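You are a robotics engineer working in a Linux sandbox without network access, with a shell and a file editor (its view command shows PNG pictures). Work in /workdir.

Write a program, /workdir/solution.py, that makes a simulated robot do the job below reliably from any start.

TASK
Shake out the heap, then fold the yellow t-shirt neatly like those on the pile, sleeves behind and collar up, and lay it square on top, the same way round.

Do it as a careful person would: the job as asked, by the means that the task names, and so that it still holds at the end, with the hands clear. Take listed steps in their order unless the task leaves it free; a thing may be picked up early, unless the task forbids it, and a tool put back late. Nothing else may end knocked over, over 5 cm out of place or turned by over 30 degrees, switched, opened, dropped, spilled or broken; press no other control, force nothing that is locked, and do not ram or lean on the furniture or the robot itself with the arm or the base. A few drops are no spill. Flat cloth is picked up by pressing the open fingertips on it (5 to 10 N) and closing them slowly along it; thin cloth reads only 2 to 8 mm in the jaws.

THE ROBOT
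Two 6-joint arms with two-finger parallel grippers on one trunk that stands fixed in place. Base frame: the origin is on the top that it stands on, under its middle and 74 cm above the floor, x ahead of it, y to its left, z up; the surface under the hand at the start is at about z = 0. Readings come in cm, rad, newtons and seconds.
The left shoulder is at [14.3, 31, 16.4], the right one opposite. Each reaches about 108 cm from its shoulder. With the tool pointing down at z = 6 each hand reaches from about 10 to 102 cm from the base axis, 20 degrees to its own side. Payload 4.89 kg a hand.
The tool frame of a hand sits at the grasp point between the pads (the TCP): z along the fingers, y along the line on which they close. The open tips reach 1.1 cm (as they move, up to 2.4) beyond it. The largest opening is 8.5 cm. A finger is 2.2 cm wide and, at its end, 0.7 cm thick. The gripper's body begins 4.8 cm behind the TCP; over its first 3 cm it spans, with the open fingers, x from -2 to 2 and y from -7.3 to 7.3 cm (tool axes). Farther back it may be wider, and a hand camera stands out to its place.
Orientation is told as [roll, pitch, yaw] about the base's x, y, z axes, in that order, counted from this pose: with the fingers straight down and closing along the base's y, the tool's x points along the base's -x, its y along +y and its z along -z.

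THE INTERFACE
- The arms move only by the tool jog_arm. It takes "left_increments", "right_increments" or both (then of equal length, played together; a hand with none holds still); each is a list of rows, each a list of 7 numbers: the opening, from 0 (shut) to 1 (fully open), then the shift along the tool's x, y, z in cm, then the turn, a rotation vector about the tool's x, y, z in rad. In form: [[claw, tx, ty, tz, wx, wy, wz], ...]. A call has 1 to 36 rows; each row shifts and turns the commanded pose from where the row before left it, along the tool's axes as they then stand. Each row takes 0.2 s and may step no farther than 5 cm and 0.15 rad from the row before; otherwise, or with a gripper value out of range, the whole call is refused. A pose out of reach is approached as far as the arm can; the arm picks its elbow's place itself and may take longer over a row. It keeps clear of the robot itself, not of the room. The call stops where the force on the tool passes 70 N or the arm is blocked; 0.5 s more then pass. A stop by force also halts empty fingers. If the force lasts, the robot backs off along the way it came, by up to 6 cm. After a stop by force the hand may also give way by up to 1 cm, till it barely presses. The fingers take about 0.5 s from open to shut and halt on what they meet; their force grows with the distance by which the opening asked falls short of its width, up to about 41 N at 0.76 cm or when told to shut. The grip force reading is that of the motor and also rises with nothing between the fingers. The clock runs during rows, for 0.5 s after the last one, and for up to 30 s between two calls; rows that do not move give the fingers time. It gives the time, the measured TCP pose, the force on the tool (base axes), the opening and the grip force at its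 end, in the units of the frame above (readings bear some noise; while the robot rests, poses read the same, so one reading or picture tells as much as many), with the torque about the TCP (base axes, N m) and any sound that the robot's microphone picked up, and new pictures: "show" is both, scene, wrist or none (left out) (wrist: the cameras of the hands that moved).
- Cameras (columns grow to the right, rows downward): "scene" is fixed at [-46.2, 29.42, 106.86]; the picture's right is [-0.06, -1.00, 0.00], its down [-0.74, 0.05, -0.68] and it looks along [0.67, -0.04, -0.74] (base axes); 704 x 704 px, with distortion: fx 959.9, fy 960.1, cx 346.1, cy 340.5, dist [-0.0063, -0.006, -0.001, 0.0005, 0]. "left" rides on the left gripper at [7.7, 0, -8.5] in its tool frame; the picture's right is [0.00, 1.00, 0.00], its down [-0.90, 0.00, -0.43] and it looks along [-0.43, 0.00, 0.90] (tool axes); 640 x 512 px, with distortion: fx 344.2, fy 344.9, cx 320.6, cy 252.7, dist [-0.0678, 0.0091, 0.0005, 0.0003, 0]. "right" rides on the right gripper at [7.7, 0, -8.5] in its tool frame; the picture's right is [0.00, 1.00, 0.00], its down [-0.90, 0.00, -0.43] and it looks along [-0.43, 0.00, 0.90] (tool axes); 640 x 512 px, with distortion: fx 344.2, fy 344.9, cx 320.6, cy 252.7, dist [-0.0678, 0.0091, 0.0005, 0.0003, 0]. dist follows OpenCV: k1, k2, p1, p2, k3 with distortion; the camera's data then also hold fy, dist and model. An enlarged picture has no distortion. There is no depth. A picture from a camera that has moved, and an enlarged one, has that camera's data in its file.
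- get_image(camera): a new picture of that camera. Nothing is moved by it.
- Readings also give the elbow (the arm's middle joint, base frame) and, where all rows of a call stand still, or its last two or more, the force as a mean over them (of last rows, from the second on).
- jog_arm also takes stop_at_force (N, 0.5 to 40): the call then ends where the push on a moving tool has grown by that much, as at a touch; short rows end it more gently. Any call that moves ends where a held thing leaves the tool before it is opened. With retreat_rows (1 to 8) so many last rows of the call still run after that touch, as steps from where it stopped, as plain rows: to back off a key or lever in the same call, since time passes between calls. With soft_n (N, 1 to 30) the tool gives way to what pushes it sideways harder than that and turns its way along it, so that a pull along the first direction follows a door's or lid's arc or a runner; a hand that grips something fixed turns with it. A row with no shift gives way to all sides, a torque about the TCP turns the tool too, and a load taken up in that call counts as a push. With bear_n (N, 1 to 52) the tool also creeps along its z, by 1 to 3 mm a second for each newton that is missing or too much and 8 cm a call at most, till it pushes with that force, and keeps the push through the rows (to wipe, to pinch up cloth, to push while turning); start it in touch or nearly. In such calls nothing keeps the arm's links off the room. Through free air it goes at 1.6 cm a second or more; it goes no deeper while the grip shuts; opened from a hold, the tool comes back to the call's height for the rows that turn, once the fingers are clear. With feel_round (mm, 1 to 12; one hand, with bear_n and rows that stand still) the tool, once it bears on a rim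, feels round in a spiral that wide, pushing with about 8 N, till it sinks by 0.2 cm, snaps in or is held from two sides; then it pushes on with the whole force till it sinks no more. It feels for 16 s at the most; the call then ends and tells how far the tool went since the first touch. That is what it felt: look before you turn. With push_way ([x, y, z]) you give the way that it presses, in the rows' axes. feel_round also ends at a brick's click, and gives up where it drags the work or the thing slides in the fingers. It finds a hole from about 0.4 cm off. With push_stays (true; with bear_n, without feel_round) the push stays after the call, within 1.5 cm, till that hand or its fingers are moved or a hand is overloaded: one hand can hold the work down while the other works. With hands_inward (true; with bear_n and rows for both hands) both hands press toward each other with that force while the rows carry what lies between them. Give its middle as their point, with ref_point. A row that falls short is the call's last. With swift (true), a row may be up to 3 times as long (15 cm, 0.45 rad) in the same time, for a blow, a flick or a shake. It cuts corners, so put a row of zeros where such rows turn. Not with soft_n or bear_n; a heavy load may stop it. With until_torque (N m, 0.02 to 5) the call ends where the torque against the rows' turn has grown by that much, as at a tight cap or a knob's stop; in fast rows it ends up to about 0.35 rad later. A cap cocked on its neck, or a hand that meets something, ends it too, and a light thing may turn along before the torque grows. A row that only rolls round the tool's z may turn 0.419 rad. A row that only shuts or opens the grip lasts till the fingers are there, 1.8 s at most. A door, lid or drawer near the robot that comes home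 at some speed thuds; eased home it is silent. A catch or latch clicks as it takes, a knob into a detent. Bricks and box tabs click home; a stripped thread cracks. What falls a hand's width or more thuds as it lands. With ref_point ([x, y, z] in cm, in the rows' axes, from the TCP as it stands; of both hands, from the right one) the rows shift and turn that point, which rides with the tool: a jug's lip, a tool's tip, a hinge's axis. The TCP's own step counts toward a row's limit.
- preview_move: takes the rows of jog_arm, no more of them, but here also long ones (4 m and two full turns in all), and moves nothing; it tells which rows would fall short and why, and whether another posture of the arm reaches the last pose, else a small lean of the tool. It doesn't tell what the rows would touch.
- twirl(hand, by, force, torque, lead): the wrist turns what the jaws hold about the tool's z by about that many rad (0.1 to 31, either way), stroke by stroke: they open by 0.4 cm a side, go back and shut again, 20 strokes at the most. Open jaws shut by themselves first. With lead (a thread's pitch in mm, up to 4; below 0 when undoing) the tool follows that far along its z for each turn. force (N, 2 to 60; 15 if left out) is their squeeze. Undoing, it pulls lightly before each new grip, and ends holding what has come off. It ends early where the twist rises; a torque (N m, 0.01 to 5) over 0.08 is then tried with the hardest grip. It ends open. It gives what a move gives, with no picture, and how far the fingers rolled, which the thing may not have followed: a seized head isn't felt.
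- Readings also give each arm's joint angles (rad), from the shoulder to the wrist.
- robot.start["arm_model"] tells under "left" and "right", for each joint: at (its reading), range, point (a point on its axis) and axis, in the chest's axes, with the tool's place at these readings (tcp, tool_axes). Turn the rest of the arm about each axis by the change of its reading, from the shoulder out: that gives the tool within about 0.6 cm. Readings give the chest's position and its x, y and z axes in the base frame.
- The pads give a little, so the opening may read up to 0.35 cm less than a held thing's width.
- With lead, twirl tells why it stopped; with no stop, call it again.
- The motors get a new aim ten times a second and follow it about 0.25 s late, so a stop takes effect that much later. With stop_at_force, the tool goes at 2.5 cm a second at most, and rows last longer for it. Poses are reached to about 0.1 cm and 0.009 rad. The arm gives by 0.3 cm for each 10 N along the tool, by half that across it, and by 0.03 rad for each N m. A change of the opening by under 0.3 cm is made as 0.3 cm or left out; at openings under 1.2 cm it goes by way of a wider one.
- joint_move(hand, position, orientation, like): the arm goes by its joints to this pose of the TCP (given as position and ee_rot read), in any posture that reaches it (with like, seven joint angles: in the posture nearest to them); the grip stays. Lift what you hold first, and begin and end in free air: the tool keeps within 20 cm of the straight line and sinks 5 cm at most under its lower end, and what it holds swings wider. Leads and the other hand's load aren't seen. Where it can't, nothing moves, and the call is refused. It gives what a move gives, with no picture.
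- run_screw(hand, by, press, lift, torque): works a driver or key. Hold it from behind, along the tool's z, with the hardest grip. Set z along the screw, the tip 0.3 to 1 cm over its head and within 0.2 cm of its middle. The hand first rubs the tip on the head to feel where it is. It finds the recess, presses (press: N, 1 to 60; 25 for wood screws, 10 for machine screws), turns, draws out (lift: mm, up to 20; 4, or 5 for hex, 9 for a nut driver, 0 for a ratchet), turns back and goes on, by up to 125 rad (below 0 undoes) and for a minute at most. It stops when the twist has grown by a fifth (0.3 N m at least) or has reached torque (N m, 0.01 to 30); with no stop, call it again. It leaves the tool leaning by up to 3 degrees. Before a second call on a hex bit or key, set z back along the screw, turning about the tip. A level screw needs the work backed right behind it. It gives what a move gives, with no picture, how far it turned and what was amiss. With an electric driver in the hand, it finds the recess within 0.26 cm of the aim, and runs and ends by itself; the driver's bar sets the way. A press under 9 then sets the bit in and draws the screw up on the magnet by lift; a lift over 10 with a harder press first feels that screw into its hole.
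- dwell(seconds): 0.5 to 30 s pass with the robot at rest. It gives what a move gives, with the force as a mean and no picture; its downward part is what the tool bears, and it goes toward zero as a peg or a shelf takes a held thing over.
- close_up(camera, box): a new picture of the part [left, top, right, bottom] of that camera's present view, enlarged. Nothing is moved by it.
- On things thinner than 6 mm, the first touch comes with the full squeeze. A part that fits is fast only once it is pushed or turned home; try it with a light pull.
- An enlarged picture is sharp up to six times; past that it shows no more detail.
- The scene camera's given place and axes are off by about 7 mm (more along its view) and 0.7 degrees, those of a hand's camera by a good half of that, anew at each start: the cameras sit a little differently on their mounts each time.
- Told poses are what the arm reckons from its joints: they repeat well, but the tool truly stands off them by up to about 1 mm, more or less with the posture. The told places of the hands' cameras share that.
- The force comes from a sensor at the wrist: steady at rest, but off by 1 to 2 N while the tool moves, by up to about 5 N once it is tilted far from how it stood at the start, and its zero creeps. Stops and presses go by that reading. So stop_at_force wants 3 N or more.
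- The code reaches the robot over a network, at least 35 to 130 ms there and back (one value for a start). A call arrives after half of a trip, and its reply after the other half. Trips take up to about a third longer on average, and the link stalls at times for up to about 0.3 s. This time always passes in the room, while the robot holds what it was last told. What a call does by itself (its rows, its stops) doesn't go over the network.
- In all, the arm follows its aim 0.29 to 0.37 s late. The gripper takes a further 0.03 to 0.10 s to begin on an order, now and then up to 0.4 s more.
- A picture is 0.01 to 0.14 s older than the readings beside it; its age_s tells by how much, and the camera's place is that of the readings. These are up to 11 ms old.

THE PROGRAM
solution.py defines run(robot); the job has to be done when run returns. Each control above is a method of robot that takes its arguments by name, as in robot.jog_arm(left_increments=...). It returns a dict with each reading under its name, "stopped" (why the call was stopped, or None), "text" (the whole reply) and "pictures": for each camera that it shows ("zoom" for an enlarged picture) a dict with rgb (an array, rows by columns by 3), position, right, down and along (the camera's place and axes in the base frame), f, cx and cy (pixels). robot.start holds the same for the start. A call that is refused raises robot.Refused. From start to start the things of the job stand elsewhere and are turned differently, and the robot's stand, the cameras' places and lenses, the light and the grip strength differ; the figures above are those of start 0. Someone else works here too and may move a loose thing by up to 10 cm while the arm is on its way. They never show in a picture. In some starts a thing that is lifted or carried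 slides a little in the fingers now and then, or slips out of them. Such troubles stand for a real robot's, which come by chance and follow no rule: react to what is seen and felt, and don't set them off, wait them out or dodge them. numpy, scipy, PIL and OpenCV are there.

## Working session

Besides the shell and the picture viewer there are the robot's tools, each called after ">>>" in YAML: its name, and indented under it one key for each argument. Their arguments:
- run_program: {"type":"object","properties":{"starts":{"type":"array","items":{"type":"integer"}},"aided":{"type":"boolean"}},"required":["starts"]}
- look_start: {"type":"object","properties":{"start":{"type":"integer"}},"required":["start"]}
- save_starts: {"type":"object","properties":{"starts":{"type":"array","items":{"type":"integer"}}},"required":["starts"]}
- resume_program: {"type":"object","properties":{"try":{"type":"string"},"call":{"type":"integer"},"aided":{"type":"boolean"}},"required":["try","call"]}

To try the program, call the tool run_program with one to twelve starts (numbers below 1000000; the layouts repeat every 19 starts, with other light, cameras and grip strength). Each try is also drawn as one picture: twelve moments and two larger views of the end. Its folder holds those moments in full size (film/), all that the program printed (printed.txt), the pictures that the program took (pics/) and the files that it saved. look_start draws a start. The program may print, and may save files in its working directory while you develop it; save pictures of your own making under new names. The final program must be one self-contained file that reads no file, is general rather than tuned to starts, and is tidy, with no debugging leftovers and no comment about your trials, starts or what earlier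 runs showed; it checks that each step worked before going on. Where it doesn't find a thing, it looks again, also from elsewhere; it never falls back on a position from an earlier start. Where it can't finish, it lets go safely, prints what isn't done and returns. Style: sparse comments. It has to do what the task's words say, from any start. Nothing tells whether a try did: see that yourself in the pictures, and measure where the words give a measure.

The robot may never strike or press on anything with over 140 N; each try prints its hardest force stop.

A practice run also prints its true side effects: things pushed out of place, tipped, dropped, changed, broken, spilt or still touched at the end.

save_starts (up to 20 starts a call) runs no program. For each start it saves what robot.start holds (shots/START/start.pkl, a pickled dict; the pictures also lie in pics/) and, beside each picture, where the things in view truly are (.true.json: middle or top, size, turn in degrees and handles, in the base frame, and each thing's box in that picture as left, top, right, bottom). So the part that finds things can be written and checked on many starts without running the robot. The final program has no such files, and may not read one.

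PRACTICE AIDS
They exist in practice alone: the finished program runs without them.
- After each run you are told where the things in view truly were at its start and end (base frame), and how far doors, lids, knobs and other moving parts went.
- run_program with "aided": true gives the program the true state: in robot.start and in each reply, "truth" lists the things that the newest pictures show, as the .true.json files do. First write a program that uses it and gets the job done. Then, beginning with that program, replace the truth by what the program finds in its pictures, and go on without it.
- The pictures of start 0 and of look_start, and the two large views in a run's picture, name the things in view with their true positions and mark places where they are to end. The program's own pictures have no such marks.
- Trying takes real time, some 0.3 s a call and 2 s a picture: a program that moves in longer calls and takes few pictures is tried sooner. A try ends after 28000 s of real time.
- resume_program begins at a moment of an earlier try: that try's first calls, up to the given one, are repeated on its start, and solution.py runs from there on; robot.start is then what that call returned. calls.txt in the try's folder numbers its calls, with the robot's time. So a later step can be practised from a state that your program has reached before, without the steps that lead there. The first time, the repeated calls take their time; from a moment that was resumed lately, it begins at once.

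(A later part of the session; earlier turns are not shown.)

View /workdir/view/m1.png

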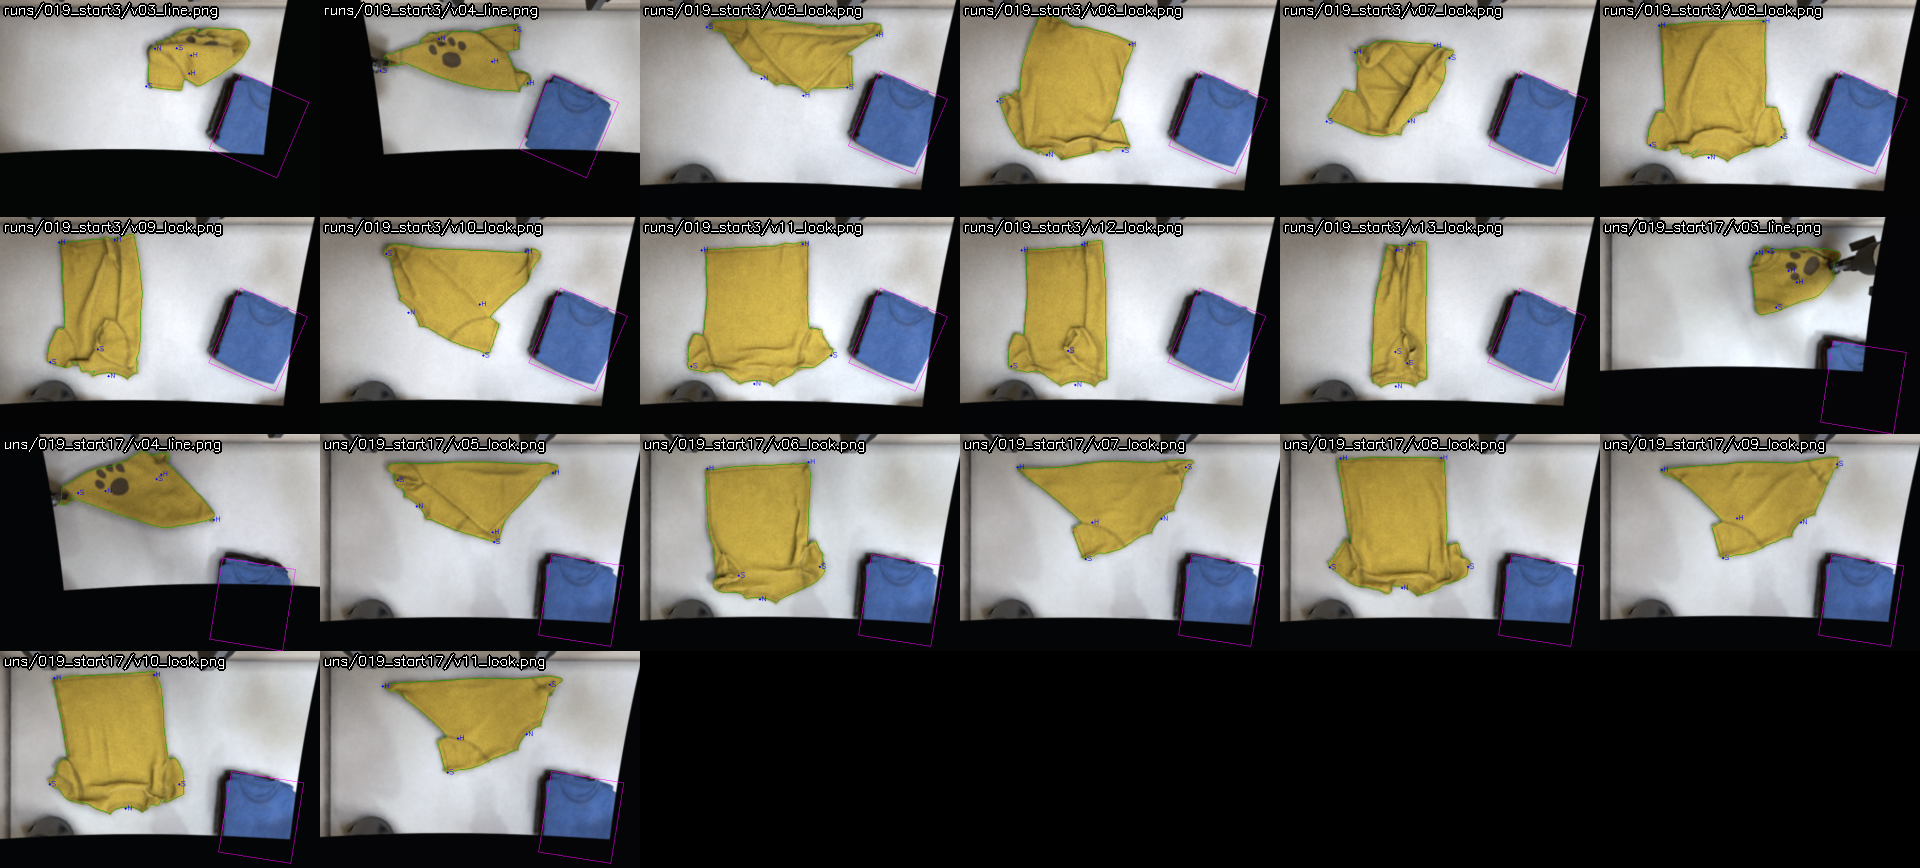

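View /workdir/view/m2.png

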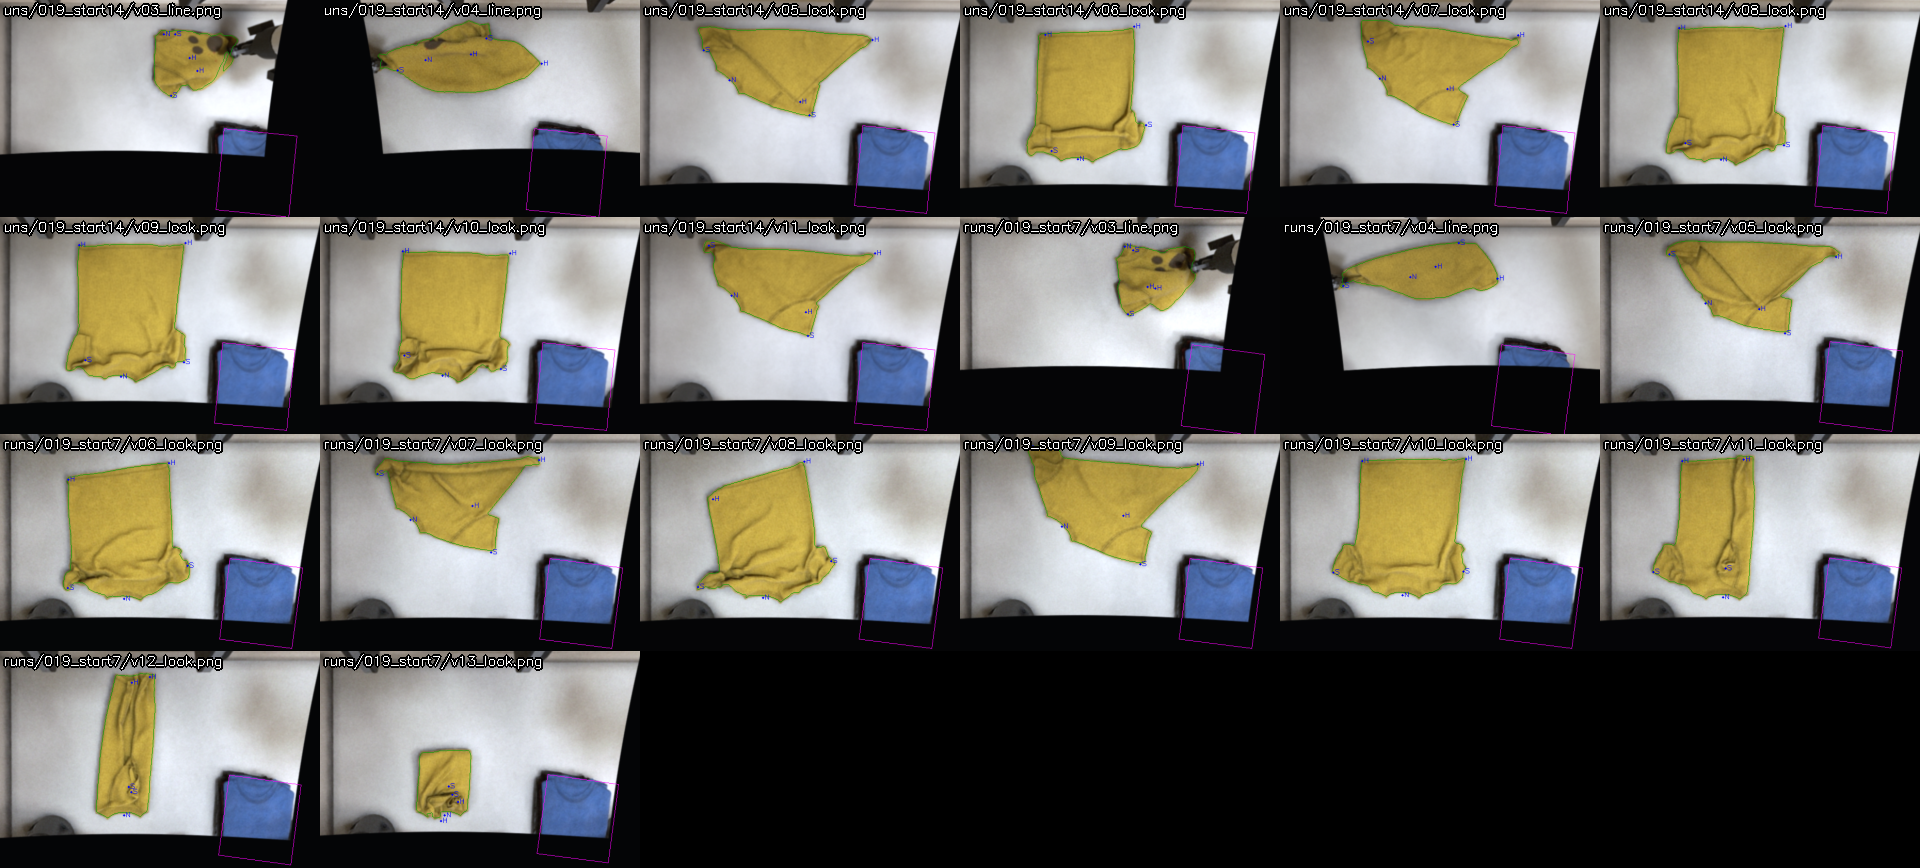

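```bash
cd /workdir; wc -l src/*.py; cat src/a_motion.py
```

```text
   362 src/a_motion.py
   324 src/a_motion_old.py
   299 src/b_see.py
    75 src/b_see_old.py
   113 src/base.py
   536 src/c_job.py
    57 src/dbg.py
    50 src/dbg_old.py
    14 src/e1.py
    69 src/e10.py
    74 src/e11.py
    75 src/e12.py
    63 src/e13.py
    73 src/e14.py
   116 src/e15.py
    24 src/e2.py
    39 src/e3.py
    68 src/e4.py
    20 src/e5.py
    23 src/e6.py
    52 src/e7.py
    20 src/e8.py
    35 src/e9.py
    29 src/ex.py
    47 src/ex2.py
  2657 total
"""Shakes out a heaped t-shirt, folds it and lays it on the pile. Lengths in cm, base frame."""
from itertools import chain, permutations, product

import cv2
import numpy as np
from scipy import ndimage
from scipy.optimize import least_squares
from scipy.spatial.transform import Rotation
from scipy.stats import theilslopes

HANDS = ("left", "right")
OTHER = {"left": "right", "right": "left"}
UP = np.array([0.0, 0.0, 1.0])
DOWN = np.diag([-1.0, 1.0, -1.0])
FULL_OPENING = 8.5


class Trouble(Exception):
    pass


def vec(*values):
    return np.array(values, float)


def at(xy, z):
    return vec(xy[0], xy[1], z)


def unit(v):
    return v / np.maximum(np.linalg.norm(v, axis=-1, keepdims=True), 1e-9)


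def perp(v):
    return vec(-v[1], v[0])


def heading(v):
    return float(np.degrees(np.arctan2(v[1], v[0])))


def direction(degrees):
    return vec(np.cos(np.radians(degrees)), np.sin(np.radians(degrees)))


def wrap(degrees, period=360.0):
    return (degrees + period / 2) % period - period / 2


def spin(axis, angle):
    return cv2.Rodrigues(np.asarray(axis, float) * angle)[0]


def rotvec(R):
    return Rotation.from_matrix(R).as_rotvec()


def tool(yaw=0.0, lean=0.0, roll=0.0):
    """Tool axes: fingers down, leaning by `lean` degrees towards the heading `yaw`, closing across it."""
    return Rotation.from_euler("xyz", [roll, -lean, yaw], degrees=True).as_matrix() @ DOWN


def tipped(R, way, degrees):
    """The same tool with its fingers swung towards the level direction `way`."""
    return spin(np.cross(-UP, at(unit(way), 0)), np.radians(degrees)) @ R


def blend(a, b, t):
    return a[0] + (b[0] - a[0]) * t, turned(a[1], b[1], t), b[2]


def tips(p, R, claw=0.0):
    """The pose that puts the shut fingertips at p."""
    return p - 2.4 * R[:, 2], R, claw


def turned(R, Q, t):
    return spin(rotvec(Q @ R.T), t) @ R


def tip_reach(opening):
    """How far the fingertips stand beyond the TCP."""
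    return np.sqrt(5.7 ** 2 - (opening / 2 - 0.6) ** 2) - 3.3


# ---------------------------------------------------------------- arm model

class Arm:
    """Kinematics and a capsule outline of one arm, for many joint settings at once."""
    JOINTS = [0, 1, 3, 4, 5, 6]
    # base, shoulder, upper arm, elbow, forearm, three wrist links, palm, camera, sensor box, knuckles, fingertips
    RADII = vec(7.2, 6.2, 5.4, 6.0, 4.2, 4.2, 4.2, 4.2, 2.2, 2.2, 2.0, 1.3, 1.0)
    GUARD = vec(1.0, 1.0, 3.0, 0.8, 2.0, 0.0, 1.5)

    def __init__(self, model, chest):
        self.zero = np.array(model["at"])[self.JOINTS]
        self.limits = np.array(model["range"])[self.JOINTS]
        self.points = np.array(model["point"])[self.JOINTS] + chest
        self.axes = np.array([unit(a) for a in np.array(model["axis"])[self.JOINTS]])
        self.skew = np.array([np.cross(np.eye(3), a) for a in self.axes])
        self.tcp = np.array(model["tcp"]) + chest
        self.tool = Rotation.from_matrix(np.array(model["tool_axes"]).T).as_matrix()

    def forward(self, q):
        angle = (q - self.zero)[..., None, None]
        turns = np.eye(3) + np.sin(angle) * self.skew + (1 - np.cos(angle)) * (self.skew @ self.skew)
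        R, t, points, axes = np.eye(3), np.zeros((len(q), 3)), np.zeros((len(q), 6, 3)), np.zeros((len(q), 6, 3))
        for i in range(6):
            points[:, i], axes[:, i] = R @ self.points[i] + t, R @ self.axes[i]
            R = R @ turns[:, i]
            t = points[:, i] - R @ self.points[i]
        return R @ self.tcp + t, R @ self.tool, points, axes

    def inverse(self, p, R, q):
        for _ in range(10):
            x, Q, points, axes = self.forward(q)
            miss = np.hstack([p - x, 10 * np.cross(Q, R, axis=1).sum(2)])
            if np.abs(miss).max() < 0.1:
                break
            J = np.dstack([np.cross(axes, x[:, None] - points), 20 * axes])
            step = (J @ np.linalg.solve(J.transpose(0, 2, 1) @ J + np.eye(6), miss[..., None]))[..., 0]
            q = np.clip(q + step / np.maximum(1, np.abs(step).max(1, keepdims=True) / 0.4), *self.limits.T)
        return q, np.linalg.norm(miss, axis=1)

    def links(self, q, claw):
        x, R, P, _ = self.forward(q)
        X, Y, Z = R.transpose(2, 0, 1)
        P, claw = P.transpose(1, 0, 2), np.reshape(claw, (-1, 1))
        inward = unit(P[1] - P[0])
        elbow, palm, heel = P[2] + 13.1 * inward, (3.6 + 1.6 * claw) * Y, (1.5 + 4.0 * claw) * Y
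        return np.array([(P[0] - 16 * UP, P[0] + UP), (P[0], P[1] + 1.5 * inward), (P[1], elbow),
                         (elbow + 1.5 * inward, P[2]), (P[2], P[3]), (P[3] - 1.8 * inward, P[4]),
                         (P[4] - 1.8 * unit(P[5] - P[4]), P[5]), (P[5] - 1.8 * Z, x - 14 * Z),
                         (x - 7 * Z - palm, x - 7 * Z + palm),
                         (x - 12 * Z + 3 * X, x - 10.5 * Z + 9.5 * X),
                         (x - 9.5 * Z - 4.5 * X, x - 13 * Z - 4.5 * X),
                         (x - 3.3 * Z - heel, x - 3.3 * Z + heel), (x - 4.3 * claw * Y, x + 4.3 * claw * Y)]).transpose(2, 0, 1, 3)


MAST = np.array([[(0, 0, 0), (0, 0, 3)], [(-6, 0, 11), (6, 0, 11)], [(-2, 0, 10), (-16, 0, 70)]], float)
MAST_RADII = vec(5.5, 3.0, 2.5)


def gap(A, ra, B, rb):
    """Least distance between two sets of capsules, for each leading index."""
    def dot(u, v):
        return np.einsum("...k,...k", u, v)
    a, b = (A[..., 1, :] - A[..., 0, :])[..., :, None, :], (B[..., 1, :] - B[..., 0, :])[..., None, :, :]
    r = A[..., :, None, 0, :] - B[..., None, :, 0, :]
    aa, bb, ab, ar, br = dot(a, a) + 1e-6, dot(b, b) + 1e-6, dot(a, b), dot(a, r), dot(b, r)
    s = np.clip((ab * br - ar * bb) / (aa * bb - ab * ab), 0, 1)
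    t = np.clip((ab * s + br) / bb, 0, 1)
    s = np.clip((ab * t - ar) / aa, 0, 1)
    return (np.linalg.norm(r + s[..., None] * a - t[..., None] * b, axis=-1) - ra[:, None] - rb).min((-1, -2))


# ---------------------------------------------------------------- moving

READY = {"left": (vec(40, 26, 32), tool(-20, -5), None), "right": (vec(40, -18, 32), tool(20, -5), None)}


class Hands:
    def __init__(self, robot):
        self.robot = robot
        self.now = robot.start
        if "arm_model" not in self.now:  #dbg
            self.now = dict(self.now, arm_model=pickle.load(open("/workdir/shots/14/start.pkl", "rb"))["arm_model"])  #dbg
        chest = vec(*self.now["chest position"])
        self.arms = {h: Arm(self.now["arm_model"][h], chest) for h in HANDS}
        self.claw = {h: float(np.clip(self.width(h) / FULL_OPENING, 0, 1)) for h in HANDS}
        self.walls, self.pile = vec(99, 99), None

    def holds(self, hand):
        return self.claw[hand] == 0 and self.width(hand) > 0.11

    def width(self, hand):
        return self.now[hand + "_width"]

    def force(self, hand):
        return vec(*self.now[hand + "_force"])

    def position(self, hand):
        return vec(*self.now[hand + "_position"])

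    def axes(self, hand):
        return Rotation.from_euler("xyz", self.now[hand + "_ee_rot"]).as_matrix() @ DOWN

    def pose(self, hand):
        return self.position(hand), self.axes(hand), self.claw[hand]

    def joints(self, hand):
        return vec(*self.now[hand + "_joint angles"])[Arm.JOINTS]

    def room(self, links):
        """Clearance of one arm from the walls, the table, the pile, the mast and itself."""
        r = Arm.RADII
        pile = np.full(len(links), 99.0)
        if self.pile:
            points = links[:, 2:, :1] + np.linspace(0, 1, 5)[:, None] * (links[:, 2:, 1:] - links[:, 2:, :1])
            pile = (self.pile.outside(points) - r[2:, None]).min((1, 2))
        x, y = self.walls + (-1.5, 1.5)
        rails = np.array([[(x, -90, 13), (x, 90, 13)], [(x, -90, 17), (x, 90, 17)], [(-50, y, 14), (90, y, 14)]])
        return np.min([pile, (self.walls + (-1, 1.5) - links[:, 2:, :, :2] - r[2:, None, None]).min((1, 2, 3)),
                       gap(links[:, 2:], r[2:], np.vstack([rails, MAST]), np.r_[3, 3, 3, MAST_RADII]),
                       (links[:, 3:11, :, 2] - r[3:11, None]).min((1, 2)) + 1.5,
                       gap(links[:, 6:], r[6:] + Arm.GUARD, links[:, :3], r[:3]),
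                       gap(links[:, 8:], r[8:], links[:, 4:5], r[4:5])], 0)

    def follow(self, hand, paths, lead=0):
        """The arm's links along equally long paths, and each path's own clearance (far below zero when out of reach)."""
        arm = self.arms[hand]
        P, R, claw = (np.array([[pose[k] for pose in path] for path in paths]) for k in range(3))
        q = np.tile(self.joints(hand), (len(paths), 1))
        p0, R0, _ = self.pose(hand)
        turn = Rotation.from_matrix(R[:, 0] @ R0.T).as_rotvec()
        for k in np.arange(1, lead) / lead:
            q, _ = arm.inverse(p0 + k * (P[:, 0] - p0), Rotation.from_rotvec(k * turn).as_matrix() @ R0, q)
        settings, misses = [], []
        for i in range(P.shape[1]):
            q, miss = arm.inverse(P[:, i], R[:, i], q)
            settings.append(q)
            misses.append(miss)
        q, miss = np.stack(settings, 1).reshape(-1, 6), np.stack(misses, 1).ravel()
        links = arm.links(q, claw.ravel())
        slack = np.c_[q - arm.limits[:, 0], arm.limits[:, 1] - q, q[:, 2] - 0.15, 2.7 - q[:, 2], np.abs(np.sin(q[:, 4])) - 0.15].min(1)
        room = np.where(miss > 0.5, -20 - miss, np.minimum(self.room(links), 2 + 20 * slack))
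        return links.reshape(*claw.shape, *links.shape[1:]), room.reshape(claw.shape).min(1)

    @staticmethod
    def apart(one, other):
        return gap(one, Arm.RADII, other, Arm.RADII).min(-1) - 3

    def clearance(self, paths):
        followed = {h: self.follow(h, [paths.get(h) or [self.pose(h)]]) for h in HANDS}
        return min(*(followed[h][1][0] for h in paths), self.apart(followed["left"][0], followed["right"][0])[0])

    def choose(self, options, enough=2.0):
        """Of each hand's (cost, way) options, those that are cheap and leave room; also how much room."""
        ranked = []
        for h, choices in options.items():
            cost = np.array([choice[0] for choice in choices])
            links, room = self.follow(h, [choice[1] for choice in choices], lead=5)
            if len(options) == 1:
                room = np.minimum(room, self.apart(links, self.follow(OTHER[h], [[self.pose(OTHER[h])]])[0]))
            cost = cost + 2 * np.maximum(0, enough - room)
            order = np.argsort(cost)[:60]
            ranked.append((order, cost[order], links[order], room[order]))
        picks = np.indices([len(entry[0]) for entry in ranked]).reshape(len(ranked), -1)
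        cost = sum(entry[1][pick] for entry, pick in zip(ranked, picks))
        room = np.min([entry[3][pick] for entry, pick in zip(ranked, picks)], 0)
        unchecked = np.full(len(room), len(ranked) > 1)
        while unchecked[np.argmin(cost)]:
            order = np.argsort(cost)
            batch = order[unchecked[order]][:30]
            apart = self.apart(*(entry[2][pick[batch]] for entry, pick in zip(ranked, picks)))
            cost[batch] += 2 * np.maximum(0, enough - apart)
            room[batch], unchecked[batch] = np.minimum(room[batch], apart), False
        best = np.argmin(cost)
        print("    choose: room %.1f cost %.1f" % (room[best], cost[best]))  #dbg
        return {h: options[h][entry[0][pick[best]]][1] for h, entry, pick in zip(options, ranked, picks)}, room[best]

    def trace(self, ways, step=4.8, turn=0.145, start=None):
        """Rows of poses through way points (position, axes, claw); what is left out stays as it was."""
        last = {h: self.pose(h) for h in ways} | (start or {})
        paths = {h: [] for h in ways}
        for i in range(max(map(len, ways.values()))):
            goal, rows = {}, 1
            for h, way in ways.items():
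                given = (*way[i], None, None) if i < len(way) else (None,) * 3
                goal[h] = tuple(last[h][k] if given[k] is None else given[k] for k in range(3))
                rows = max(rows, np.linalg.norm(goal[h][0] - last[h][0]) / (step[i] if np.ndim(step) else step),
                           np.linalg.norm(rotvec(goal[h][1] @ last[h][1].T)) / turn)
            rows = int(np.ceil(rows))
            for h in ways:
                paths[h] += [blend(last[h], goal[h], k / rows) for k in range(1, rows + 1)]
            last = goal
        return paths

    def play(self, paths, **options):
        """Runs the rows; tells whether the hands got to their end. A hand that is pushed hard or loses its cloth is trouble."""
        rows = max(map(len, paths.values()))
        holders = [h for h in HANDS if self.holds(h) and all(pose[2] == 0 for pose in paths.get(h, []))]
        most = 3 if options.get("swift") else 1
        for part in np.array_split(np.arange(rows), int(np.ceil(rows / 35))):
            increments = {}
            for h, path in paths.items():
                p, R, _ = self.pose(h)
                increments[h + "_increments"] = table = []
                for i in part:
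                    target, axes, self.claw[h] = path[min(i, len(path) - 1)]
                    shift, turn = R.T @ (target - p), rotvec(R.T @ axes)
                    shift *= min(1, 4.99 * most / max(np.linalg.norm(shift), 1e-9))
                    turn *= min(1, 0.1495 * most / max(np.linalg.norm(turn), 1e-9))
                    table.append([float(v) for v in (self.claw[h], *shift, *turn)])
                    p, R = p + R @ shift, R @ spin(turn, 1)
            self.now = self.robot.jog_arm(**increments, **options)
            stopped = self.now["stopped"]
            if stopped: print("stopped:", stopped[:150])  #dbg
            if stopped and "force" in stopped and "stop_at_force" not in options:
                raise Trouble("a hand ran into something")
            if not all(self.holds(h) for h in holders):
                raise Trouble("the shirt slipped out of a hand")
            if stopped:
                return False
        off = max(np.linalg.norm(self.position(h) - path[-1][0]) for h, path in paths.items())
        if off > 1.5 and "bear_n" not in options: print("fell short", round(off, 1), self.now.get("text", "")[:300])  #dbg
        return off < 1.5 or "bear_n" in options

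    def go(self, ways, step=4.8):
        """Steadily through way points, going on once from where the rows were broken off."""
        paths = self.trace(ways, step)
        room = self.clearance(paths)
        if room < 1.0: print("  tight", round(room, 1), why(self, paths))  #dbg
        if room < min(-1.5, self.clearance({h: [self.pose(h)] for h in ways}) - 1):
            raise Trouble("no clear way for the arms")
        if self.play(paths):
            return
        off = sum(np.linalg.norm([pose[0] - self.position(h) for pose in path], axis=1) for h, path in paths.items())
        if off[-1] > 3 and not self.play({h: path[np.argmin(off):] for h, path in paths.items()}):
            raise Trouble("an arm was held up")

    def route(self, goals):
        """Legs to one pose for each hand: straight, one hand after the other, or by a detour."""
        routes = [[goals]]
        if len(goals) > 1:
            routes += [[{h: goals[h]} for h in order] for order in (HANDS, HANDS[::-1])]
        routes += [[{h: READY[h] for h in via}, {h: goals.get(h, self.pose(h)) for h in {*goals, *via}}] for via in (HANDS[:1], HANDS[1:], HANDS)]
        routes += [[{h: READY[h]} for h in order] + [{h: goals.get(h, self.pose(h)) for h in HANDS}] for order in (HANDS, HANDS[::-1])]
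        enough, best = min(2.0, self.clearance({h: [self.pose(h)] for h in goals}) - 0.3), None
        for legs in routes:
            paths = self.trace({h: [leg.get(h, (None,)) for leg in legs] for h in HANDS if any(h in leg for leg in legs)}, 8, 0.3)
            room = self.clearance(paths)
            if not best or room > best[0] + 0.3:
                best = room, legs
                worst = paths  #dbg
            if room >= min(enough, self.clearance({h: path[-1:] for h, path in paths.items()}) - 0.3):
                break
        if best[0] < 1: print("  tight travel", round(best[0], 1), why(self, worst))  #dbg
        if best[0] < min(-1.5, enough - 1):
            raise Trouble("no clear way for the arms")
        return best[1]

    def travel(self, goals):
        """Quickly through free air; where an arm is held up, back a little and by another way."""
        for _ in range(3):
            for leg in self.route(goals):
                before = {h: self.pose(h) for h in leg}
                if not self.play(self.trace({h: [goal] for h, goal in leg.items()}, 9, 0.3), swift=True):
                    break
            else:
                return
            self.play(self.trace({h: [blend(self.pose(h), pose, 0.3)] for h, pose in before.items()}))
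            self.play(self.trace({h: [blend(self.pose(h), READY[h], 0.5)] for h in before}))
        raise Trouble("an arm was held up")

    def picture(self, camera, box=None):
        if box is None:
            reply = self.robot.get_image(camera=camera)
        else:
            reply = self.robot.close_up(camera=camera, box=[int(v) for v in box])
        self.truth = reply.get("truth")  #dbg
        return reply["pictures"][camera if box is None else "zoom"]
```

```bash
cd /workdir; cat src/b_see.py; cat src/dbg.py
```

```text
# ---------------------------------------------------------------- seeing

def project(picture, points):
    d = np.asarray(points, float) - picture["position"]
    depth = np.maximum(d @ picture["along"], 1e-3)
    x, y = np.clip(d @ picture["right"] / depth, -2, 2), np.clip(d @ picture["down"] / depth, -2, 2)
    if picture.get("dist") is not None:
        k1, k2, p1, p2, k3 = picture["dist"]
        r = x * x + y * y
        gain = 1 + r * (k1 + r * (k2 + r * k3))
        x, y = x * gain + 2 * p1 * x * y + p2 * (r + 2 * x * x), y * gain + p1 * (r + 2 * y * y) + 2 * p2 * x * y
    return np.stack([picture["cx"] + picture["f"] * x, picture["cy"] + picture.get("fy", picture["f"]) * y], -1)


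def tidy(mask, operation, radius):
    disk = cv2.getStructuringElement(cv2.MORPH_ELLIPSE, (2 * int(radius) + 1,) * 2)
    return cv2.morphologyEx(mask.astype(np.uint8), operation, disk) > 0


def largest(mask):
    count, labels, stats, _ = cv2.connectedComponentsWithStats(mask.astype(np.uint8))
    return labels == 1 + np.argmax(stats[1:, cv2.CC_STAT_AREA]) if count > 1 else mask


def along(points, step):
    """Evenly spaced points on a line through the given ones."""
    points = np.asarray(points, float)
    run = np.r_[0, np.cumsum(np.linalg.norm(np.diff(points, axis=0), axis=1))]
    marks = np.linspace(0, run[-1], max(2, int(run[-1] / step) + 1))
    return np.stack([np.interp(marks, run, column) for column in points.T], -1)


class Frame:
    """Level coordinates (a, b): a along `axis` from `origin`, b to its left."""

    def __init__(self, origin, axis):
        self.origin, self.axis, self.side = np.asarray(origin, float), unit(axis), perp(unit(axis))

    def place(self, ab):
        return self.origin + np.asarray(ab, float) @ np.array([self.axis, self.side])

    def local(self, xy):
        return (np.asarray(xy) - self.origin) @ np.array([self.axis, self.side]).T

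    def moved(self, a=0.0, b=0.0, degrees=0.0):
        return Frame(self.place((a, b)), direction(heading(self.axis) + degrees))


class Plan:
    """A picture redrawn as a map of the level plane at height z; x runs up the map and y to its left."""
    SCALE = 6
    CORNER = vec(72, 85)
    SIZE = (80, 145)

    def __init__(self, picture, z, walls):
        self.picture, self.z, self.eye = picture, z, np.asarray(picture["position"])
        rows, columns = np.indices((self.SIZE[0] * self.SCALE, self.SIZE[1] * self.SCALE))
        self.xy = self.place(np.stack([columns, rows], -1))
        coarse = self.place(np.stack(np.meshgrid(*(np.arange(n) * self.SCALE + (self.SCALE - 1) / 2 for n in self.SIZE[::-1])), -1))
        uv = project(picture, np.dstack([coarse, np.full(self.SIZE, z)])).astype(np.float32)
        uv = cv2.resize(uv, None, fx=self.SCALE, fy=self.SCALE, interpolation=cv2.INTER_LINEAR)
        height, width = picture["rgb"].shape[:2]
        rgb = cv2.remap(np.ascontiguousarray(picture["rgb"]), uv[..., 0], uv[..., 1], cv2.INTER_LINEAR).astype(np.float32)
        self.seen = (uv[..., 0] > 1) & (uv[..., 0] < width - 2) & (uv[..., 1] > 1) & (uv[..., 1] < height - 2)
        self.table = self.seen & (self.xy[..., 0] > -4) & (self.xy < walls + 1).all(-1)
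        smooth = cv2.GaussianBlur(rgb, (0, 0), 0.8) + 4
        some = smooth[::4, ::4][self.table[::4, ::4]]
        plain = some[(some.min(-1) > 0.55 * some.max(-1)) & (some[:, 1] > 70)]
        self.colour = smooth / (np.median(plain, 0) if len(plain) > 50 else np.ones(3) * smooth.max()).astype(np.float32)

    def place(self, pixels):
        return self.CORNER - np.asarray(pixels, float)[..., ::-1] / self.SCALE

    def pixel(self, xy):
        return ((self.CORNER - np.asarray(xy)) * self.SCALE)[..., ::-1]

    def sample(self, image, xy):
        where = np.moveaxis(self.pixel(xy)[..., ::-1], -1, 0)
        return ndimage.map_coordinates(np.asarray(image, np.float32), where, order=1, mode="nearest")

    def raised(self, xy, z):
        """Where things that the plan shows at xy are if their height is z."""
        return self.eye[:2] + (xy - self.eye[:2]) * (self.eye[2] - z) / (self.eye[2] - self.z)

    def lowered(self, xy, z):
        return self.eye[:2] + (xy - self.eye[:2]) * (self.eye[2] - self.z) / (self.eye[2] - z)

    def yellow(self):
        red, green, blue = np.moveaxis(self.colour, -1, 0)
        return tidy(self.table & (blue < 0.55 * green) & (red < 1.6 * green) & (green > 0.14), cv2.MORPH_OPEN, 1)

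    def cloth(self):
        """The yellow shirt with its print, or None."""
        yellow = self.yellow()
        yellow &= largest(tidy(yellow, cv2.MORPH_CLOSE, self.SCALE))
        if yellow.sum() < 60 * self.SCALE ** 2:
            return None
        dark = (self.colour[..., 1] < 0.5) & tidy(yellow, cv2.MORPH_CLOSE, 3 * self.SCALE)
        whole = largest(tidy(yellow | dark, cv2.MORPH_CLOSE, 1))
        blots = tidy(dark & ~yellow, cv2.MORPH_OPEN, 0.6 * self.SCALE)
        return Shape(self, largest(tidy(yellow | blots, cv2.MORPH_CLOSE, 1) & whole), blots)

    def coloured(self):
        """The largest garment-sized patch of one strong colour other than the shirt's, or None."""
        tint = np.log(self.colour)
        tint -= tint.mean(-1, keepdims=True)
        strong = self.table & (np.linalg.norm(tint, axis=-1) > 0.3) & (self.colour.max(-1) > 0.25) & ~tidy(self.yellow(), cv2.MORPH_DILATE, 3)
        _, labels, stats, _ = cv2.connectedComponentsWithStats(tidy(strong, cv2.MORPH_OPEN, 2 * self.SCALE).astype(np.uint8))
        patch = largest((stats[:, 2:4].max(1) < 40 * self.SCALE)[labels])
        if patch.sum() < 60 * self.SCALE ** 2:
            return None
        hue = np.median(tint[patch], 0)
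        share = tint @ (hue / (hue @ hue))
        alike = self.table & (share > 0.5) & (np.linalg.norm(tint - share[..., None] * hue, axis=-1) < 0.3) & (self.colour.max(-1) > 0.2)
        return Shape(self, largest(tidy(alike & tidy(patch, cv2.MORPH_DILATE, self.SCALE), cv2.MORPH_OPEN, 3)))

    def walls(self):
        """Where the table ends ahead and to the left: at a dark joint, or else where the view ends."""
        light = np.where(self.seen & ~tidy(self.yellow(), cv2.MORPH_DILATE, 15), np.log(self.colour.mean(-1)), np.nan)[::-1, ::-1]
        x, y = self.xy[::-1, 0, 0], self.xy[0, ::-1, 1]
        ends = []
        for places, strip in ((x, light[:, (y > -25) & (y < 40)]), (y, light[(x > 22) & (x < 56)].T)):
            usable = (places > 45) & (np.isfinite(strip).mean(1) > 0.2)
            places, profile = places[usable], np.nanmedian(strip[usable], 1)
            depth = ndimage.grey_closing(profile, 3 * self.SCALE) - profile
            first = np.argmax(depth > 0.1)
            ends.append(places[first + np.argmax(depth[first:first + 9])] if depth.max() > 0.1 else places[-1])
        return vec(*ends)


class Shape:
    """A patch on a plan."""

    def __init__(self, plan, mask, blots=None):
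        contour = max(cv2.findContours(mask.astype(np.uint8), cv2.RETR_EXTERNAL, cv2.CHAIN_APPROX_NONE)[0], key=len)
        self.plan, self.mask = plan, cv2.fillPoly(np.zeros(mask.shape, np.uint8), [contour], 1) > 0
        edge = ndimage.gaussian_filter1d(plan.place(contour[:, 0]), 1.2, axis=0, mode="wrap")
        edge = edge[::1 if cv2.contourArea(edge.astype(np.float32), True) > 0 else -1]
        self.outline = along(np.vstack([edge, edge[:1]]), 0.25)[:-1]
        self.points = plan.xy[::2, ::2][self.mask[::2, ::2]]
        self.area, self.middle = self.mask.sum() / plan.SCALE ** 2, self.points.mean(0)
        self.blots = None if blots is None else plan.xy[blots & self.mask]
        self.whole = plan.sample(tidy(plan.seen, cv2.MORPH_ERODE, 3), self.outline).min() > 0.5
        inner, outer = (cv2.distanceTransform(m.astype(np.uint8), cv2.DIST_L2, 5) for m in (self.mask, ~self.mask))
        self.depth = (inner - outer) / plan.SCALE

    def inside(self, xy):
        """How far places lie within the outline."""
        return self.plan.sample(self.depth, xy)

    def nearest(self, xy):
        return self.outline[np.argmin(np.linalg.norm(self.outline - xy, axis=1))]

    def inward(self, xy, radius=4.0):
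        return unit(self.points[np.linalg.norm(self.points - xy, axis=1) < radius].mean(0) - xy)

    def farthest(self, way):
        return self.outline[np.argmax(self.outline @ way)]

    def sharpness(self, span=6):
        """How far the outline turns outward at each of its points."""
        before, after = unit(self.outline - np.roll(self.outline, span, 0)), unit(np.roll(self.outline, -span, 0) - self.outline)
        return np.arctan2(before[:, 0] * after[:, 1] - before[:, 1] * after[:, 0], (before * after).sum(1))

    def corners(self):
        sharpness = self.sharpness(10)
        return self.outline[(sharpness > 0.6) & (sharpness == ndimage.maximum_filter1d(sharpness, 25, mode="wrap"))]

    def corner(self, xy, radius):
        """Index of the sharpest point of the outline near a place."""
        off = np.linalg.norm(self.outline - xy, axis=1)
        return int(np.argmax(np.where(off < off.min() + radius, self.sharpness(), -9)))

    def fit(self, frame, model):
        """The frame, shifted and turned so that the model's points lie on the outline."""
        change = least_squares(lambda m: self.inside(frame.moved(*(m - 10)).place(model)), np.full(3, 10.0), loss="cauchy",
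                               f_scale=0.7, diff_step=0.01, x_scale=(1, 1, 3), max_nfev=15).x
        return frame.moved(*(change - 10))

    def match(self, model, first, second):
        """Misfit and frame of the best place, heading away from the robot, for a piece of outline between two corners."""
        span, frames = np.linalg.norm(second - first), []
        for i in range(0, len(self.outline), 2):
            ahead = np.roll(self.outline, -i, 0)[:int(6 * span)]
            j = np.argmax(np.linalg.norm(ahead - ahead[0], axis=1) > span)
            axis = direction(heading(ahead[j] - ahead[0]) - heading(second - first))
            frames.append(Frame(ahead[0], axis).moved(*-first))

        def misfit(frames):
            return np.sqrt((np.minimum(np.abs(self.inside(np.array([f.place(model) for f in frames]))), 2) ** 2).mean(1))

        frames = [f for f in frames if f.axis[0] > -0.2] or frames
        frames = [self.fit(frames[i], model) for i in np.argsort(misfit(frames))[:6]]
        blunt = np.maximum(0, 0.7 - self.sharpness())
        scores = misfit(frames) + [0.5 * sum(blunt[self.corner(f.place(p), 1.5)] for p in (first, second)) for f in frames]
        return scores.min(), frames[np.argmin(scores)]


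# ---------------------------------------------------------------- the shirt and the pile

# Half the outline of the flat shirt as (a, b): a down from the line of the neck points, b to the side.
NAPE, NECK, SHOULDER, CUFF, CUFF_END, ARMPIT, HEM = (np.array(p, float) for p in (
    (1.6, 0), (0, 5.5), (5.7, 15.4), (13.5, 26.2), (21.4, 20.2), (19, 16.6), (47, 16.9)))


def mirrored(ab, side):
    return np.asarray(ab) * (1, side)


def both_sides(ab):
    return np.vstack([ab, mirrored(ab, -1)])


COLLAR = both_sides(along([NAPE, (1.2, 3), NECK, NECK + 0.65 * (SHOULDER - NECK)], 0.7))
ARM = np.vstack([along([(0.9, 2.5), NECK, NECK + 0.3 * (SHOULDER - NECK)], 0.5),
                 along([NECK, SHOULDER, CUFF, CUFF + 0.7 * (CUFF_END - CUFF)], 1.0)])
BODY = both_sides(along([ARMPIT + (3, 0), HEM - (3, 0)], 1.5))


def find_neck(shape):
    """The frame of the neck, from the collar or from one shoulder with its sleeve, and that sleeve's side; or None."""
    found = [(*shape.match(COLLAR, NECK, mirrored(NECK, -1)), 0),
             (*shape.match(ARM, CUFF, NECK), 1),
             (*shape.match(mirrored(ARM, -1), mirrored(NECK, -1), mirrored(CUFF, -1)), -1)]
    print("    neck fits", [round(float(f[0]), 2) for f in found])  #dbg
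    misfit, frame, side = min(found, key=lambda f: f[0])
    return (frame, side) if misfit < 0.52 else None


def find_shoulders(shape, frame, side):
    """The ends of the shoulders, by side, found along the outline from the neck points; or None."""
    outline, sharpness = shape.outline, shape.sharpness()
    first = side or 1
    necks = {first: shape.corner(frame.place(mirrored(NECK, first)), 1.5)}
    ahead = (necks[first] + first * np.arange(70)) % len(outline)
    ahead = ahead[np.abs(np.linalg.norm(outline[ahead] - outline[ahead[0]], axis=1) - 2 * NECK[1]) < 2.2]
    if not len(ahead):
        return None
    necks[-first] = ahead[np.argmax(sharpness[ahead])]
    ends = {}
    for s, neck in necks.items():
        way = outline[(neck - s * np.arange(90)) % len(outline)]
        ends[s] = way[np.argmax(np.linalg.norm(way - way[0], axis=1) > np.linalg.norm(SHOULDER - NECK) - 1.1)]
    return ends if 22 < np.linalg.norm(ends[1] - ends[-1]) < 33 else None


def lies_flat(shape, frame):
    """The frame of the whole shirt if it lies spread out with both sleeves showing, or None."""
    frame = shape.fit(frame, np.vstack([COLLAR, BODY]))
    a, b = frame.local(shape.outline).T
    hem = a[(a > 30) & (np.abs(b) < 13)]
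    print("    flat? sides %.2f" % np.abs(shape.inside(frame.place(BODY))).mean(), "hem", np.percentile(hem, [0, 100]).round(1) if len(hem) else None, "sleeves", b.min().round(1), b.max().round(1), frame.origin.round(1), round(heading(frame.axis), 1))  #dbg
    square = np.abs(shape.inside(frame.place(BODY))).mean() < 0.8 and len(hem) and hem.min() > HEM[0] - 5.5 and np.ptp(hem) < 3.5
    return frame if square and min(b.max(), -b.min()) > HEM[1] + 2 else None


def height_of(above, aside):
    """The height of a flat top that two shapes show, from the edge that is turned away from the second view."""
    normals = -unit(np.roll(aside.outline, -4, 0) - np.roll(aside.outline, 4, 0)) @ np.array([[0, 1], [-1, 0]])
    edge = aside.outline[normals @ unit(above.plan.eye[:2] - aside.plan.eye[:2]) > 0.7]
    heights = np.arange(1, 16, 0.1)
    return heights[np.argmin([np.median(np.abs(above.inside(above.plan.lowered(aside.plan.raised(edge, z), z)))) for z in heights])]


class Pile:
    """The top shirt of the pile: its frame (from the middle towards the collar), length, width and height."""

    RIM = 0.5  # the rounded, shaded edge that the colour patch leaves out

    def __init__(self, shape):
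        middle, _, angle = cv2.minAreaRect(shape.outline.astype(np.float32))
        frames = [Frame(middle, direction(angle + turn)) for turn in (0, 90, 180, 270)]
        frame = max(frames, key=lambda f: self.collar_likeness(shape, f))
        for _ in range(2):
            a, b = frame.local(shape.outline).T
            flank = (a > 0.8 * a.min()) & (a < 0.55 * a.max())
            sides = [theilslopes(b[flank & (s * b > 0)], a[flank & (s * b > 0)])[:2] for s in (1, -1)]
            slope, shift = np.mean(sides, 0)
            rear, front = np.median(a[(a < 0) & (np.abs(b) < 0.7 * b.max())]), np.percentile(a, 98.5)
            frame = frame.moved((rear + front) / 2, shift, np.degrees(slope))
        self.frame, self.shape, self.top = frame, shape, shape.plan.z + 1.5 * self.RIM
        self.length, self.width = front - rear + 2 * self.RIM, sides[0][1] - sides[1][1] + 2 * self.RIM

    @staticmethod
    def collar_likeness(shape, frame):
        """How clearly a dark seam runs in an arc at this end."""
        light, front = np.log(shape.plan.colour.mean(-1)), np.percentile(frame.local(shape.outline)[:, 0], 90)
        arc = np.array([direction(degrees) for degrees in range(120, 241, 5)])
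        centres = np.array(list(product(front + np.arange(-2, 2, 0.25), np.arange(-1.5, 1.6, 0.5))))[:, None]
        inner, seam, outer = (shape.plan.sample(light, frame.place(centres + radius * arc)) for radius in (5.4, 6.3, 7.2))
        return np.median(np.minimum(inner, outer) - seam, axis=1).max()

    def outside(self, points):
        """Distance of points in space from the pile."""
        beyond = np.abs(self.frame.local(points[..., :2])) - vec(self.length, self.width) / 2
        beyond = np.concatenate([beyond, points[..., 2:] - self.top], -1)
        return np.linalg.norm(np.maximum(beyond, 0), axis=-1) + np.minimum(beyond.max(-1), 0)


import pickle, time
T0 = time.time()
COUNT = [0]
def euler(R): return Rotation.from_matrix(R @ DOWN).as_euler("xyz", degrees=True).round(0)
def note(H, tag):
    L = H.now
    print(f"[{time.time()-T0:.0f}|{L['time_s']:.0f}] {tag}", *[f"{h[0]}{np.round(L[h+'_position'],1).tolist()} F{L[h+'_force']} w{L[h+'_width']}" for h in HANDS])
def tell(H):
    for t in H.truth or []:
        if t["name"].startswith("yellow"):
            print("    truth H", t["own_corners"][:2], "S", t["own_corners"][2:], "N", t["neck"], "open", t["lies_open"], "top", t["top_z"], *(("box", t["corners"]) if t["lies_open"] < 0.33 and t["centre"][2] > 6 else ()))
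        if t["name"].startswith("folded blue") and t["centre"] != getattr(H, "blue", None):
            H.blue = t["centre"]; print("    truth blue", t["centre"], t["yaw"] + 90)
def keep(H, shape, tag):
    if not shape: return
    COUNT[0] += 1
    plan = shape.plan
    name = f"v{COUNT[0]:02d}_{tag}"
    pickle.dump(dict(plan.picture, truth=H.truth, walls=H.walls), open(name + ".pkl", "wb"))
    im = np.clip(plan.colour * 190, 0, 255).astype(np.uint8)[..., ::-1].copy()
    cv2.polylines(im, [plan.pixel(shape.outline).round().astype(np.int32)], True, (0, 160, 0), 1)
    if H.pile:
        box = H.pile.frame.place(np.array([(1, 1), (1, -1), (-1, -1), (-1, 1)]) * (H.pile.length / 2, H.pile.width / 2))
        cv2.polylines(im, [plan.pixel(plan.lowered(box, plan.z if tag == "end" else H.pile.top)).round().astype(np.int32)], True, (255, 0, 255), 1)
    for t in H.truth or []:
        if t["name"].startswith("yellow"):
            for s, p in zip("HHSSN", t["own_corners"] + [t["neck"]]):
                u = plan.pixel(np.array(p[:2])).round().astype(int)
                cv2.circle(im, tuple(u.tolist()), 2, (255, 0, 0), -1); cv2.putText(im, s, tuple((u + 3).tolist()), 0, 0.45, (255, 0, 0), 1)
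    cv2.imwrite(name + ".png", im[30:450, 160:780])
    print(f"  {name} area {shape.area:.0f}"); tell(H)
def why(H, paths):
    N = "base sh up el fore w1 w2 w3 palm cam box heel tips".split(); r = Arm.RADII; best = (99,)
    x, y = H.walls + (-1.5, 1.5)
    rails = np.array([[(x, -90, 13), (x, 90, 13)], [(x, -90, 17), (x, 90, 17)], [(-50, y, 14), (90, y, 14)]])
    F = {h: H.follow(h, [paths.get(h) or [H.pose(h)]]) for h in HANDS}
    def see(g, *tag):
        nonlocal best
        i = int(np.argmin(g))
        if g[i] < best[0]: best = (round(float(g[i]), 1), *tag, i)
    for h in paths:
        L = F[h][0][0]
        for k in range(2, 13):
            see((H.walls + (-1, 1.5) - L[:, k, :, :2] - r[k]).min((1, 2)), h, "wall", N[k]); see(gap(L[:, k:k+1], r[k:k+1], rails, vec(3, 3, 3)), h, "rail", N[k]); see(gap(L[:, k:k+1], r[k:k+1], MAST, MAST_RADII), h, "mast", N[k])
            if H.pile: see((H.pile.outside(L[:, k, :1] + np.linspace(0, 1, 5)[:, None] * (L[:, k, 1:] - L[:, k, :1])) - r[k]).min(1), h, "pile", N[k])
            if 3 <= k < 11: see((L[:, k, :, 2] - r[k]).min(1) + 1.5, h, "table", N[k])
            if k >= 6: see(gap(L[:, k:k+1], r[k:k+1] + Arm.GUARD[k - 6], L[:, :3], r[:3]), h, "own", N[k])
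            if k >= 8: see(gap(L[:, k:k+1], r[k:k+1], L[:, 4:5], r[4:5]), h, "ownfore", N[k])
        see(F[h][1] + 0.05, h, "joint/reach")
    A, B = F["left"][0][0], F["right"][0][0]
    if H.apart(A, B) < best[0]:
        for a in range(13):
            for b in range(13):
                see(gap(A[:, a:a+1], r[a:a+1], B[:, b:b+1], r[b:b+1]) - 3, "arms", N[a] + "-" + N[b])
    return best
```

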